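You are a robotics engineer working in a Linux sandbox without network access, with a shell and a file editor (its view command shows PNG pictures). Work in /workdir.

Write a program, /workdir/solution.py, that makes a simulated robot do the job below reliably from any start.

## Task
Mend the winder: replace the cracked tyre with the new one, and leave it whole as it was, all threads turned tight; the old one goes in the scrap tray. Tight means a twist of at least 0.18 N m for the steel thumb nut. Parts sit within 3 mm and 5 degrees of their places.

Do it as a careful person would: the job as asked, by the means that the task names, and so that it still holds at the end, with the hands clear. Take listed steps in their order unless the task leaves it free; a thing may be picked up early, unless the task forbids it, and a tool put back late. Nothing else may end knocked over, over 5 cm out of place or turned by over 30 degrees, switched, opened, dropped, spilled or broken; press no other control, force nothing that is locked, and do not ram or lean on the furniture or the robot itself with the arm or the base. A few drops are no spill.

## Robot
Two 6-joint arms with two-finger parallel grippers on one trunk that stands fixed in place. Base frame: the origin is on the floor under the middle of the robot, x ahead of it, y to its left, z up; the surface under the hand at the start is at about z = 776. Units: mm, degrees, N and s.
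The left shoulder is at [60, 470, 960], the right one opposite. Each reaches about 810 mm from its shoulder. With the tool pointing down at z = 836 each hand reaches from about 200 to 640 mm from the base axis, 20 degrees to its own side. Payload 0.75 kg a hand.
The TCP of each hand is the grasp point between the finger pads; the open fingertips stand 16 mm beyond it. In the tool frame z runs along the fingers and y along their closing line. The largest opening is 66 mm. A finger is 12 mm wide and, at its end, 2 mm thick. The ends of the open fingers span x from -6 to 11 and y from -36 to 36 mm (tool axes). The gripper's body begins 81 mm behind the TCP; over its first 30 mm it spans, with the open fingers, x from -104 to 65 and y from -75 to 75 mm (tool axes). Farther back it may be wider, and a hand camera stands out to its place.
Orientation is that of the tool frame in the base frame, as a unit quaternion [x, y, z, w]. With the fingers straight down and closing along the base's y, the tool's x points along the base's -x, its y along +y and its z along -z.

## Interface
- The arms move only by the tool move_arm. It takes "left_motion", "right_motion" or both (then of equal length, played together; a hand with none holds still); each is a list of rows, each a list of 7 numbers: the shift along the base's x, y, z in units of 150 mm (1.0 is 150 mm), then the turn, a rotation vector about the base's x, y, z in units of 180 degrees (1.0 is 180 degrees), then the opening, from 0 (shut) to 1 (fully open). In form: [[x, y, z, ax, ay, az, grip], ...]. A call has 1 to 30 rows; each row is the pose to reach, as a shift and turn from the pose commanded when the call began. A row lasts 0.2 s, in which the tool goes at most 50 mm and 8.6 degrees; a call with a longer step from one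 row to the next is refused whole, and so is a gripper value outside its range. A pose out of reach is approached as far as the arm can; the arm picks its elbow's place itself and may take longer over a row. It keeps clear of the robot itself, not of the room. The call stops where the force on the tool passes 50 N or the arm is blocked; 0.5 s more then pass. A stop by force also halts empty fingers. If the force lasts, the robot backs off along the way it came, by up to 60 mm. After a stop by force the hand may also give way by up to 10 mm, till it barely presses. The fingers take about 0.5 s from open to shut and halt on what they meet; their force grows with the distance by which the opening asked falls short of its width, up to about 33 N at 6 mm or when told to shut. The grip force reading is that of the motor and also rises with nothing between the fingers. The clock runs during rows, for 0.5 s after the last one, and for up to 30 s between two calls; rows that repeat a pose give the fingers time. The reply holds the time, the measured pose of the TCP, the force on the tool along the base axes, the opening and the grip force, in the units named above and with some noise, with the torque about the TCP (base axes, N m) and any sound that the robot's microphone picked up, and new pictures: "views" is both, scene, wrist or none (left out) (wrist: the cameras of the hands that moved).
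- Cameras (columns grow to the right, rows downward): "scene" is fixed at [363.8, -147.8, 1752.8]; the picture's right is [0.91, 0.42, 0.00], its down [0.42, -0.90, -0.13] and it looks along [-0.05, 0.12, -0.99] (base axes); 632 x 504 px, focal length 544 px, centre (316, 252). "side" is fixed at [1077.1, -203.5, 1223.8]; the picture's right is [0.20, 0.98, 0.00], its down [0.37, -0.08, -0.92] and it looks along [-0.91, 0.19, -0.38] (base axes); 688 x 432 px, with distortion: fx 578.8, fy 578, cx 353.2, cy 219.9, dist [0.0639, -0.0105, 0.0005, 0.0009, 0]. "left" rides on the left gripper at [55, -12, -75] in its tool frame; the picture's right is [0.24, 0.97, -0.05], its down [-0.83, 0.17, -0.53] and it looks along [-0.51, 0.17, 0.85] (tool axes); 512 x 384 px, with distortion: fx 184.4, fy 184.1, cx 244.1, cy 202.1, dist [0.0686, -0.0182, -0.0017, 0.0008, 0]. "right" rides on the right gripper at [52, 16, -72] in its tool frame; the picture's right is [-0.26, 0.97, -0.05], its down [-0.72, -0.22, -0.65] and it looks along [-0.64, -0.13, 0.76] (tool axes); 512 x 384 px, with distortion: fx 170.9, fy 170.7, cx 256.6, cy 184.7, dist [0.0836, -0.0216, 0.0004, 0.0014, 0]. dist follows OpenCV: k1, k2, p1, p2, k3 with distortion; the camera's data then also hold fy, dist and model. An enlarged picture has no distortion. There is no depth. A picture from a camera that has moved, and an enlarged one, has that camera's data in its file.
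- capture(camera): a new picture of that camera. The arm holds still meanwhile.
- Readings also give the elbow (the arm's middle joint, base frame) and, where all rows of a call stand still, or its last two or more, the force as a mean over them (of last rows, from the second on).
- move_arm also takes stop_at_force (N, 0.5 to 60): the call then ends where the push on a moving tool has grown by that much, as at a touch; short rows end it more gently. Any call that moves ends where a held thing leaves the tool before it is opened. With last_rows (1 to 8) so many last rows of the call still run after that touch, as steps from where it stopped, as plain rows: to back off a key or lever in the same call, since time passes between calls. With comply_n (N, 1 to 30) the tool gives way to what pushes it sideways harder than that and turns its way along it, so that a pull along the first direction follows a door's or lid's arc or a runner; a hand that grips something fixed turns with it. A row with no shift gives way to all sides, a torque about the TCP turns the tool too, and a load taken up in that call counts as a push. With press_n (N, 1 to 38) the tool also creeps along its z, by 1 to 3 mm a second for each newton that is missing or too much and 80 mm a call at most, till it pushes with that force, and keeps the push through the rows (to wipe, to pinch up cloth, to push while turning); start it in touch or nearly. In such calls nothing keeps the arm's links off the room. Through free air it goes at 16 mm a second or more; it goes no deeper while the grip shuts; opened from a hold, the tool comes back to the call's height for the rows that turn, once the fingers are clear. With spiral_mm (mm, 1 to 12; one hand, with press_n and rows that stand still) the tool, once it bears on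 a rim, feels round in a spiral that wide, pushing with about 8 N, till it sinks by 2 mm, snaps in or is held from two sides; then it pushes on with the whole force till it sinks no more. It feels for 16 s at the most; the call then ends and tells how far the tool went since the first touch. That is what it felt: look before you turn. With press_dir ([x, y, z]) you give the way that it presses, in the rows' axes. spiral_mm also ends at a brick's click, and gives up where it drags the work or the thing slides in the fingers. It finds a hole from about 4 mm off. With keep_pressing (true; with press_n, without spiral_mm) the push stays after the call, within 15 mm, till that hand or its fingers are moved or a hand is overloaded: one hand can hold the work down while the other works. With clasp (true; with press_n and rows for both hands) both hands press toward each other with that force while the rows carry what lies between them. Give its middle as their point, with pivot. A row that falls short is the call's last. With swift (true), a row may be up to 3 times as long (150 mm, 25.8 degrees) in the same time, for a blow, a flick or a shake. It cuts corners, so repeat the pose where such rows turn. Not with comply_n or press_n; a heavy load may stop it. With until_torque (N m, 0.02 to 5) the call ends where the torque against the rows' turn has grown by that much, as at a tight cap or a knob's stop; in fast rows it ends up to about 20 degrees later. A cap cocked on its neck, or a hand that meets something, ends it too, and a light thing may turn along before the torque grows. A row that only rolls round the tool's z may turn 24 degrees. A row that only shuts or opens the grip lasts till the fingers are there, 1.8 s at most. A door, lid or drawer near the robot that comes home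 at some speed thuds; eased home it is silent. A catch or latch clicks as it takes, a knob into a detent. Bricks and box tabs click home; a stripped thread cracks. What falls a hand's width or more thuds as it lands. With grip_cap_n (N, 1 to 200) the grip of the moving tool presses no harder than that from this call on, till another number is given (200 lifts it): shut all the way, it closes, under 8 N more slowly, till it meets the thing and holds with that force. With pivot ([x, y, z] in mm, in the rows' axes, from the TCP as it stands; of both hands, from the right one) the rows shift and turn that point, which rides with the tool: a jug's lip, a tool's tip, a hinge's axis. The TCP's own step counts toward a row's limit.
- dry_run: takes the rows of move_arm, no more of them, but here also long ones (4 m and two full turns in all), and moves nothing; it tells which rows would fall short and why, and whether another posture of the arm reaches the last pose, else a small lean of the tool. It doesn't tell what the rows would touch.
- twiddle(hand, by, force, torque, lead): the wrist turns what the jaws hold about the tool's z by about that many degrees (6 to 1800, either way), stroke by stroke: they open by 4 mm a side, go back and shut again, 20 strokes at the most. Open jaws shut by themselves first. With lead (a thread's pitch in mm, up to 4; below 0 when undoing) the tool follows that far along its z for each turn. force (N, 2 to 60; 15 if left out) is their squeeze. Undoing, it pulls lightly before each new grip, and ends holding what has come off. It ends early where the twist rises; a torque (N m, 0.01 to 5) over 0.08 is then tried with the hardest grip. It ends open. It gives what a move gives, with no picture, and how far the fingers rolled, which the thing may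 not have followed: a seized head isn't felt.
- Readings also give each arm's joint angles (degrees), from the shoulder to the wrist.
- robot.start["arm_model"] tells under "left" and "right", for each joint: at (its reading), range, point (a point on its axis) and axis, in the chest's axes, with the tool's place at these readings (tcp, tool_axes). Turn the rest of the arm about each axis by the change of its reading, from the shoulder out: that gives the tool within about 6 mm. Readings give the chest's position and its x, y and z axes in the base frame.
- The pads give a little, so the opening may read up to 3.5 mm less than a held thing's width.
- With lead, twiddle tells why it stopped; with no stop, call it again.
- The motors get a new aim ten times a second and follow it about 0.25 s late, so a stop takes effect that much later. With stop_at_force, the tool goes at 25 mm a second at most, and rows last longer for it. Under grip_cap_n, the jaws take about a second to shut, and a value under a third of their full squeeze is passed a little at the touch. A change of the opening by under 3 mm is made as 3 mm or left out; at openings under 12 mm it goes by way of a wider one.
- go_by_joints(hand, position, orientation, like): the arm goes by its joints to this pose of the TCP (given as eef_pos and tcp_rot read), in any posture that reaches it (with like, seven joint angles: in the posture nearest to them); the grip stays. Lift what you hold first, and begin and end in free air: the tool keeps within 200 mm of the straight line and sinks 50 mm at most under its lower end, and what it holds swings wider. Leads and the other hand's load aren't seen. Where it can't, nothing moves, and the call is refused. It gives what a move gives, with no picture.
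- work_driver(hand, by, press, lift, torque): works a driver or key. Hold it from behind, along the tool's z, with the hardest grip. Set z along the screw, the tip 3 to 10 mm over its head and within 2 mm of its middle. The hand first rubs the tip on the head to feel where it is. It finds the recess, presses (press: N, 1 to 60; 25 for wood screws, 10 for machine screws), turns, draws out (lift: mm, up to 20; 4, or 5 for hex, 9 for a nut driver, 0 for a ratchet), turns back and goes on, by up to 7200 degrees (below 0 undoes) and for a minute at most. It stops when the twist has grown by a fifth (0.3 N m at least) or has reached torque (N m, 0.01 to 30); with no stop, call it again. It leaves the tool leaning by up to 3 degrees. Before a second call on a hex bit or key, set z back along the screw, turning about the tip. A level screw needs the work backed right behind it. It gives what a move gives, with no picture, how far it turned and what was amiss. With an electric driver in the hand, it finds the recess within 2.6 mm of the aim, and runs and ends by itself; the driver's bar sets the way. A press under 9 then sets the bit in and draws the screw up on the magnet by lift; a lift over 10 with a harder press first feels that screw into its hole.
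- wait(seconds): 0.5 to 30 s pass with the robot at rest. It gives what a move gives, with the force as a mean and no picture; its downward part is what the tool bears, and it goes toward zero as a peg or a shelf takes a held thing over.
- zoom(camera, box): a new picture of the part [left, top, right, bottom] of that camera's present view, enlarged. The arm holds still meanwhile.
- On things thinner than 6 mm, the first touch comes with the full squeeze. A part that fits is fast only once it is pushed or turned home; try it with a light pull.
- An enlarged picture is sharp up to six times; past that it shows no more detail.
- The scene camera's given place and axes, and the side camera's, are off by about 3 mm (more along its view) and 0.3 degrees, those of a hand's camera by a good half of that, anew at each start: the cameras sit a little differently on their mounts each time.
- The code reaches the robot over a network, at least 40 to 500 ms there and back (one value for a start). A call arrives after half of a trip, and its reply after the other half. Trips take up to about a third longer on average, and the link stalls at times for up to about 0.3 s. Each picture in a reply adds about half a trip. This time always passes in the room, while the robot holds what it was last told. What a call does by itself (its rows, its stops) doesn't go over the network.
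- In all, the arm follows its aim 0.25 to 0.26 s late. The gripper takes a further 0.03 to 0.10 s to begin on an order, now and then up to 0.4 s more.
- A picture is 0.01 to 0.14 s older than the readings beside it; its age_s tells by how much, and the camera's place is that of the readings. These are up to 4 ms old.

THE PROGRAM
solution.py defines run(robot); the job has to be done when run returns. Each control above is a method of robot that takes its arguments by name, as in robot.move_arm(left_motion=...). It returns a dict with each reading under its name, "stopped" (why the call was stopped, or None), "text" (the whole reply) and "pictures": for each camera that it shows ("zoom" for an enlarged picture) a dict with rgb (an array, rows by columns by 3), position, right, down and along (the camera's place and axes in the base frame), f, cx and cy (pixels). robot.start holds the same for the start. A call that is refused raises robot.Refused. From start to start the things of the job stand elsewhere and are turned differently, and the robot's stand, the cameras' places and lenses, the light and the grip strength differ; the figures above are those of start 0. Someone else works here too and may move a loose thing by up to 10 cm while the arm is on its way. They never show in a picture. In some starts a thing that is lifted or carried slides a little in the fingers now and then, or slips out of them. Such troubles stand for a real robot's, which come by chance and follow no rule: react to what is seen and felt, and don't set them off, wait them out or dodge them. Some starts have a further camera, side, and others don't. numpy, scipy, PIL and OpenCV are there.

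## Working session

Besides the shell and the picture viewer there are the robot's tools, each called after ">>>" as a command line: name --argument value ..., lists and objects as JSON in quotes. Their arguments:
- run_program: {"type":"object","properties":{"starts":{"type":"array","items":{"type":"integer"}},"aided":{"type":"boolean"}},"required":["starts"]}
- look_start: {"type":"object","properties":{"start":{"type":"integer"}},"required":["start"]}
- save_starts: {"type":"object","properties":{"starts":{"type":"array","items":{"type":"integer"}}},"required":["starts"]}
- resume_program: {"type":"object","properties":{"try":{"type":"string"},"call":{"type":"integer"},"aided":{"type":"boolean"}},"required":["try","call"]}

Start 0 reads:
clock: 0.0
left_eef_pos: [335.9, 112.6, 1031.8]
left_tcp_rot: [0.0, 1.0, 0.005, -0.004]
left_ft_force: [0.1, -1.4, 0.5]
left_torque: [0.02, -0.03, 0.01]
left_grip_width: 66.0
left_finger_force: 0.1
left_joint angles: [52.3, 19.1, 0.0, 69.5, 0.0, 92.2, 52.3]
left_elbow: [153.9, 348.1, 1224.1]
right_eef_pos: [303.3, -183.0, 1094.2]
right_tcp_rot: [-0.001, 1.0, -0.003, -0.003]
right_ft_force: [0.3, -0.2, 0.2]
right_torque: [0.03, 0.0, 0.02]
right_grip_width: 66.0
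right_finger_force: 0.0
right_joint angles: [49.7, 4.1, 0.0, 78.5, 0.1, 98.1, 49.6]
right_elbow: [112.1, -407.9, 1254.8]
chest position: [-0.2, -0.0, 960.0]
chest axes: [[1.0, 0.0002, 0.0], [-0.0002, 1.0, 0.0], [0.0, 0.0, 1.0]]
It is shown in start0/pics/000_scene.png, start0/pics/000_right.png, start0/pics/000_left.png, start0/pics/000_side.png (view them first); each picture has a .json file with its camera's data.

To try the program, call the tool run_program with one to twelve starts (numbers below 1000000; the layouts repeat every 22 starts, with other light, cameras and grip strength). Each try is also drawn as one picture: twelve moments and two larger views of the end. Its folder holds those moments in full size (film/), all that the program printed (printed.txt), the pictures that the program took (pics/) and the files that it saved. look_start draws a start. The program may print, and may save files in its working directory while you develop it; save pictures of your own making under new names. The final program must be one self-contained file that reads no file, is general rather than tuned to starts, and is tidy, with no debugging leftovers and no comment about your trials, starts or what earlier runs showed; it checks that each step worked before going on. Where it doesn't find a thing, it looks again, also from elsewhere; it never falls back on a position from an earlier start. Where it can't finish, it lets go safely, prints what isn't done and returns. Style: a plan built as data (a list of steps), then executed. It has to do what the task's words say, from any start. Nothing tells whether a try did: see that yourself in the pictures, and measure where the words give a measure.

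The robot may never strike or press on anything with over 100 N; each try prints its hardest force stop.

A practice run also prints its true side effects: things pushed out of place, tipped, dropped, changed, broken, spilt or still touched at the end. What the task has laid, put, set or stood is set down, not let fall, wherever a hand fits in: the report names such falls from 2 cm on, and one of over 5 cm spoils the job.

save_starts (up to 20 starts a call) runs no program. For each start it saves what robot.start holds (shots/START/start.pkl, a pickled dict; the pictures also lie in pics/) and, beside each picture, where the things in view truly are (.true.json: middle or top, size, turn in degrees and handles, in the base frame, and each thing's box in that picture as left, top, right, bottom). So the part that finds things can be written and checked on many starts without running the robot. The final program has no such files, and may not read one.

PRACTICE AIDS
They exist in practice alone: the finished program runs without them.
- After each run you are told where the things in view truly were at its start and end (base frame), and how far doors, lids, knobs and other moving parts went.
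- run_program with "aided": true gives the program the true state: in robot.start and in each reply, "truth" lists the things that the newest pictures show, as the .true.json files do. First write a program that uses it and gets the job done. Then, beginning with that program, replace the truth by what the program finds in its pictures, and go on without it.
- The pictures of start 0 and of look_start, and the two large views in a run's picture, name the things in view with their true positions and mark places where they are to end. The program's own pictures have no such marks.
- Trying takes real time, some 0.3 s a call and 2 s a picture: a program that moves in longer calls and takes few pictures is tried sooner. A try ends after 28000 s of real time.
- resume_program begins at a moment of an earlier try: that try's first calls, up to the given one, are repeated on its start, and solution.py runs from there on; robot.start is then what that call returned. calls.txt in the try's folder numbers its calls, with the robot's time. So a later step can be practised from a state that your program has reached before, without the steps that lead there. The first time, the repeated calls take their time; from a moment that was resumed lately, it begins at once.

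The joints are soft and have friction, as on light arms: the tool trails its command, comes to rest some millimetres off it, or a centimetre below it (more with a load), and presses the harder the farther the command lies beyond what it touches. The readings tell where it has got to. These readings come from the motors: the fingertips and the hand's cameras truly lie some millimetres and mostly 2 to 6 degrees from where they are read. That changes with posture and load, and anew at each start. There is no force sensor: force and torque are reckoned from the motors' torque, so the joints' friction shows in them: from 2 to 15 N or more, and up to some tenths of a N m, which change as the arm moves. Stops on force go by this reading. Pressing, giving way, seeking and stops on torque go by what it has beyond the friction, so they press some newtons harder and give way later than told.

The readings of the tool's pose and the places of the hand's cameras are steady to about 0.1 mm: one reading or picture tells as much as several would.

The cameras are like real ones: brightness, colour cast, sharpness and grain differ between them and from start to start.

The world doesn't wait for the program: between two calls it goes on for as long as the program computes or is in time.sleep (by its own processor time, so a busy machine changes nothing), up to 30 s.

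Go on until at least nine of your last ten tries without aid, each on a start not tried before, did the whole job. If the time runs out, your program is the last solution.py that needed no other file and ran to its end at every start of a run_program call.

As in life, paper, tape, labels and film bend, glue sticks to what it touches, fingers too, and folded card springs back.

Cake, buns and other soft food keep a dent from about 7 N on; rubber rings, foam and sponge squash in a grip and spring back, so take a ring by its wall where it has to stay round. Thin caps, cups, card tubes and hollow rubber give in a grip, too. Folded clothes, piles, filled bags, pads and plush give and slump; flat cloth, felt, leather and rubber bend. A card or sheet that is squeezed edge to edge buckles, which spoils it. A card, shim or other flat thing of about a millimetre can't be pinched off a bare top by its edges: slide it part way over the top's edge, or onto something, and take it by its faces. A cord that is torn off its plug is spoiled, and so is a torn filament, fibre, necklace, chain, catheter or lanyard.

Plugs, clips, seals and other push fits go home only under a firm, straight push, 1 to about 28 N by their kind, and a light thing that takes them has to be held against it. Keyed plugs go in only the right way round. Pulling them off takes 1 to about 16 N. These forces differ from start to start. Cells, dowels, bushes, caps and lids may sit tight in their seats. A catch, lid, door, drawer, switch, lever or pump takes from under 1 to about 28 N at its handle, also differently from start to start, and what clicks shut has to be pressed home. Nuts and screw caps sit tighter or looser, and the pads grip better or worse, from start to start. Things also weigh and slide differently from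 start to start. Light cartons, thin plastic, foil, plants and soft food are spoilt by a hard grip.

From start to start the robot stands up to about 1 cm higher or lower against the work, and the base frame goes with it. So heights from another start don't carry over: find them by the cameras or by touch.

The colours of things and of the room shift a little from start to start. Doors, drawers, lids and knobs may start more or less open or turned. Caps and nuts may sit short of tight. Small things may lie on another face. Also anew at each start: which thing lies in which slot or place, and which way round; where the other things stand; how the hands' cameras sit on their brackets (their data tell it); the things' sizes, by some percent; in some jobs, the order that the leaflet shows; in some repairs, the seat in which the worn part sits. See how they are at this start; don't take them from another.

```bash
cd /workdir; ls -laR . | head -60; cat start0/pics/*.json
```

```text
.:
total 16
drwxr-xr-x  4 agent agent 4096 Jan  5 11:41 .
drwxr-xr-x 22 root  root  4096 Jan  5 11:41 ..
drwxr-xr-x  2 agent agent 4096 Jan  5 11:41 pics
drwxr-xr-x  3 agent agent 4096 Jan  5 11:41 start0

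./pics:
total 8
drwxr-xr-x 2 agent agent 4096 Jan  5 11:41 .
drwxr-xr-x 4 agent agent 4096 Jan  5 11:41 ..

./start0:
total 12
drwxr-xr-x 3 agent agent 4096 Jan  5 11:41 .
drwxr-xr-x 4 agent agent 4096 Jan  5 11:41 ..
drwxr-xr-x 2 agent agent 4096 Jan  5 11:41 pics

./start0/pics:
total 1424
drwxr-xr-x 2 agent agent   4096 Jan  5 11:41 .
drwxr-xr-x 3 agent agent   4096 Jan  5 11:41 ..
-rw-r--r-- 1 agent agent    273 Jan  1  1970 000_left.json
-rw-r--r-- 1 agent agent 318804 Jan  1  1970 000_left.png
-rw-r--r-- 1 agent agent    275 Jan  1  1970 000_right.json
-rw-r--r-- 1 agent agent 245410 Jan  1  1970 000_right.png
-rw-r--r-- 1 agent agent    195 Jan  1  1970 000_scene.json
-rw-r--r-- 1 agent agent 525659 Jan  1  1970 000_scene.png
-rw-r--r-- 1 agent agent    274 Jan  1  1970 000_side.json
-rw-r--r-- 1 agent agent 339770 Jan  1  1970 000_side.png
{"position": [280.6, 99.2, 1108.0], "right": [-0.2356, 0.9698, 0.0622], "down": [0.8336, 0.1687, 0.526], "along": [0.4996, 0.1757, -0.8483], "f": 184.4, "cx": 244.1, "cy": 202.1, "fy": 184.1, "dist": [0.0686, -0.0182, -0.0017, 0.0008, 0], "model": "radial", "age_s": 0.047}{"position": [252.1, -167.6, 1166.0], "right": [0.2547, 0.9663, 0.038], "down": [0.7296, -0.2178, 0.6482], "along": [0.6347, -0.1373, -0.7605], "f": 170.9, "cx": 256.6, "cy": 184.7, "fy": 170.7, "dist": [0.0836, -0.0216, 0.0004, 0.0014, 0], "model": "radial", "age_s": 0.037}{"position": [363.8, -147.8, 1752.8], "right": [0.9069, 0.4213, 0.0], "down": [0.4179, -0.8996, -0.1268], "along": [-0.0534, 0.115, -0.9919], "f": 544.1, "cx": 316.0, "cy": 252.0, "age_s": 0.087}{"position": [1077.1, -203.5, 1223.8], "right": [0.2018, 0.9794, 0.0], "down": [0.3736, -0.077, -0.9244], "along": [-0.9054, 0.1866, -0.3815], "f": 578.8, "cx": 353.2, "cy": 219.9, "fy": 578.0, "dist":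 [0.0639, -0.0105, 0.0005, 0.0009, 0], "model": "radial", "age_s": 0.038}
```

View /workdir/start0/pics/000_scene.png

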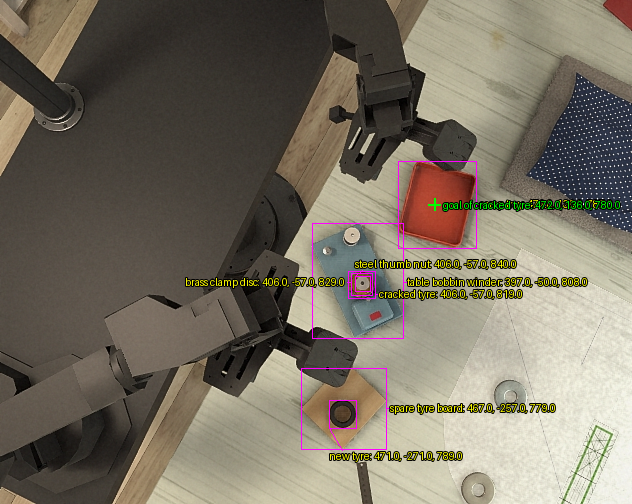

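View /workdir/start0/pics/000_side.png

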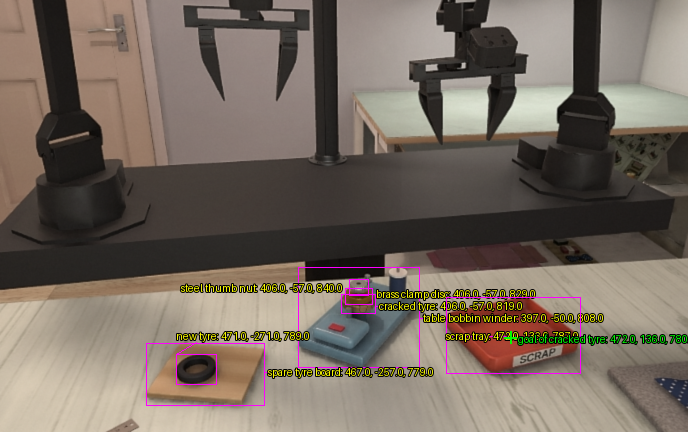

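View /workdir/start0/pics/000_left.png

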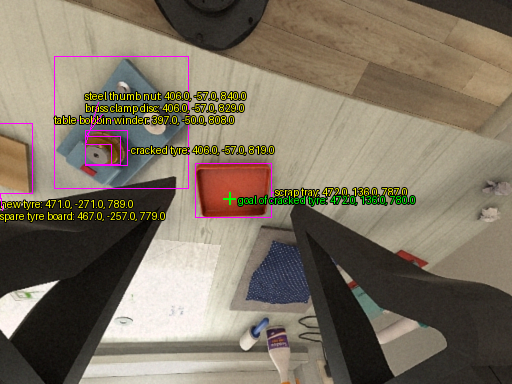

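View /workdir/start0/pics/000_right.png

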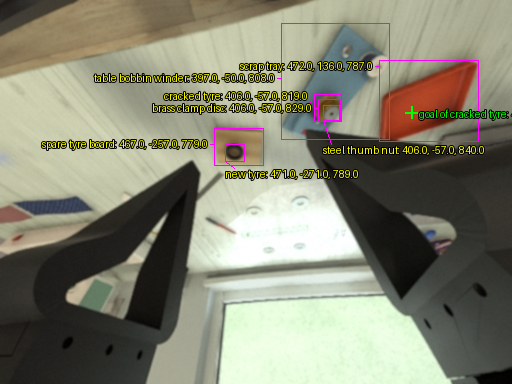

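>>> save_starts --starts '[0,1,2,3,4,5,6,7,8,9,10,11,12,13,14,15,16,17,18,19]'

```text
shots/0: start.pkl, pics/000_scene.true.json, pics/000_right.true.json, pics/000_left.true.json, pics/000_side.true.json
shots/1: start.pkl, pics/000_scene.true.json, pics/000_right.true.json, pics/000_left.true.json, pics/000_side.true.json
shots/2: start.pkl, pics/000_scene.true.json, pics/000_right.true.json, pics/000_left.true.json, pics/000_side.true.json
shots/3: start.pkl, pics/000_scene.true.json, pics/000_right.true.json, pics/000_left.true.json, pics/000_side.true.json
shots/4: start.pkl, pics/000_scene.true.json, pics/000_right.true.json, pics/000_left.true.json, pics/000_side.true.json
shots/5: start.pkl, pics/000_scene.true.json, pics/000_right.true.json, pics/000_left.true.json, pics/000_side.true.json
shots/6: start.pkl, pics/000_scene.true.json, pics/000_right.true.json, pics/000_left.true.json, pics/000_side.true.json
shots/7: start.pkl, pics/000_scene.true.json, pics/000_right.true.json, pics/000_left.true.json, pics/000_side.true.json
shots/8: start.pkl, pics/000_scene.true.json, pics/000_right.true.json, pics/000_left.true.json, pics/000_side.true.json
shots/9: start.pkl, pics/000_scene.true.json, pics/000_right.true.json, pics/000_left.true.json, pics/000_side.true.json
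shots/10: start.pkl, pics/000_scene.true.json, pics/000_right.true.json, pics/000_left.true.json, pics/000_side.true.json
shots/11: start.pkl, pics/000_scene.true.json, pics/000_right.true.json, pics/000_left.true.json, pics/000_side.true.json
shots/12: start.pkl, pics/000_scene.true.json, pics/000_right.true.json, pics/000_left.true.json, pics/000_side.true.json
shots/13: start.pkl, pics/000_scene.true.json, pics/000_right.true.json, pics/000_left.true.json, pics/000_side.true.json
shots/14: start.pkl, pics/000_scene.true.json, pics/000_right.true.json, pics/000_left.true.json, pics/000_side.true.json
shots/15: start.pkl, pics/000_scene.true.json, pics/000_right.true.json, pics/000_left.true.json, pics/000_side.true.json
shots/16: start.pkl, pics/000_scene.true.json, pics/000_right.true.json, pics/000_left.true.json, pics/000_side.true.json
shots/17: start.pkl, pics/000_scene.true.json, pics/000_right.true.json, pics/000_left.true.json, pics/000_side.true.json
shots/18: start.pkl, pics/000_scene.true.json, pics/000_right.true.json, pics/000_left.true.json, pics/000_side.true.json
shots/19: start.pkl, pics/000_scene.true.json, pics/000_right.true.json, pics/000_left.true.json, pics/000_side.true.json
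```

```bash
cd /workdir; ls -R shots | head -40; cat shots/0/pics/*scene*.true.json; nproc; free -g; python3 -c "import cv2,scipy,numpy,sys;print(cv2.__version__,scipy.__version__,numpy.__version__,sys.version)"; pip list 2>/dev/null
```

```text
shots:
0
1
10
11
12
13
14
15
16
17
18
19
2
3
4
5
6
7
8
9

shots/0:
pics
start.pkl

shots/0/pics:
000_left.json
000_left.png
000_left.true.json
000_right.json
000_right.png
000_right.true.json
000_scene.json
000_scene.png
000_scene.true.json
000_side.json
000_side.png
000_side.true.json

{"time_s": 0.0, "things": [{"name": "table bobbin winder", "centre": [397.0, -50.0, 808.0], "size": [182.0, 96.0, 65.0], "yaw": -40.0, "tilt": 0, "foot_top_z": [776.0, 841.0], "box": [312, 223, 403, 338]}, {"name": "new tyre", "centre": [471.0, -271.0, 789.0], "size": [46.0, 46.0, 11.0], "yaw": 9.0, "tilt": 0, "foot_top_z": [783.0, 794.0], "box": [329, 400, 356, 428]}, {"name": "brass clamp disc", "centre": [406.0, -57.0, 829.0], "size": [36.0, 36.0, 9.0], "yaw": -40.0, "tilt": 0, "foot_top_z": [824.0, 833.0], "box": [351, 273, 372, 295]}, {"name": "steel thumb nut", "centre": [406.0, -57.0, 840.0], "size": [25.0, 25.0, 13.0], "yaw": -40.0, "tilt": 0, "foot_top_z": [833.0, 846.0], "box": [355, 276, 370, 291]}, {"name": "cracked tyre", "centre": [406.0, -57.0, 819.0], "size": [46.0, 46.0, 11.0], "yaw": -40.0, "tilt": 0, "foot_top_z": [814.0, 824.0], "box": [348, 271, 375, 298]}, {"name": "scrap", "top": [472.0, 136.0, 780.0], "size": [129.0, 108.0], "yaw": 100.0}, {"name": "scrap tray", "centre": [472.0, 136.0, 787.0], "size": [136.0, 114.0, 23.0], "yaw": 100.0, "tilt": 0, "foot_top_z": [775.0, 799.0], "box": [398, 161, 476, 248]}, {"name": "spare tyre board", "centre": [467.0, -257.0, 779.0], "size": [114.0, 99.0, 8.0], "yaw": 72.0, "tilt": 0, "foot_top_z":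 [775.0, 783.0], "box": [301, 368, 386, 449]}]}2
               total        used        free      shared  buff/cache   available
Mem:               3           0           3           0           0           3
Swap:              0           0           0
4.12.0 1.16.1 2.3.5 3.13.15 (main, Aug  5 2026, 12:25:43) [GCC 15.3.0]
```

>>> save_starts --starts '[20,21,22,23,24,25,26,27,28,29,30,31,32,33,34,35,36,37,38,39]'

```text
shots/20: start.pkl, pics/000_scene.true.json, pics/000_right.true.json, pics/000_left.true.json, pics/000_side.true.json
shots/21: start.pkl, pics/000_scene.true.json, pics/000_right.true.json, pics/000_left.true.json, pics/000_side.true.json
shots/22: start.pkl, pics/000_scene.true.json, pics/000_right.true.json, pics/000_left.true.json, pics/000_side.true.json
shots/23: start.pkl, pics/000_scene.true.json, pics/000_right.true.json, pics/000_left.true.json, pics/000_side.true.json
shots/24: start.pkl, pics/000_scene.true.json, pics/000_right.true.json, pics/000_left.true.json, pics/000_side.true.json
shots/25: start.pkl, pics/000_scene.true.json, pics/000_right.true.json, pics/000_left.true.json, pics/000_side.true.json
shots/26: start.pkl, pics/000_scene.true.json, pics/000_right.true.json, pics/000_left.true.json, pics/000_side.true.json
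shots/27: start.pkl, pics/000_scene.true.json, pics/000_right.true.json, pics/000_left.true.json, pics/000_side.true.json
shots/28: start.pkl, pics/000_scene.true.json, pics/000_right.true.json, pics/000_left.true.json, pics/000_side.true.json
shots/29: start.pkl, pics/000_scene.true.json, pics/000_right.true.json, pics/000_left.true.json, pics/000_side.true.json
shots/30: start.pkl, pics/000_scene.true.json, pics/000_right.true.json, pics/000_left.true.json, pics/000_side.true.json
shots/31: start.pkl, pics/000_scene.true.json, pics/000_right.true.json, pics/000_left.true.json, pics/000_side.true.json
shots/32: start.pkl, pics/000_scene.true.json, pics/000_right.true.json, pics/000_left.true.json, pics/000_side.true.json
shots/33: start.pkl, pics/000_scene.true.json, pics/000_right.true.json, pics/000_left.true.json, pics/000_side.true.json
shots/34: start.pkl, pics/000_scene.true.json, pics/000_right.true.json, pics/000_left.true.json, pics/000_side.true.json
shots/35: start.pkl, pics/000_scene.true.json, pics/000_right.true.json, pics/000_left.true.json, pics/000_side.true.json
shots/36: start.pkl, pics/000_scene.true.json, pics/000_right.true.json, pics/000_left.true.json, pics/000_side.true.json
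shots/37: start.pkl, pics/000_scene.true.json, pics/000_right.true.json, pics/000_left.true.json, pics/000_side.true.json
shots/38: start.pkl, pics/000_scene.true.json, pics/000_right.true.json, pics/000_left.true.json, pics/000_side.true.json
shots/39: start.pkl, pics/000_scene.true.json, pics/000_right.true.json, pics/000_left.true.json, pics/000_side.true.json
```

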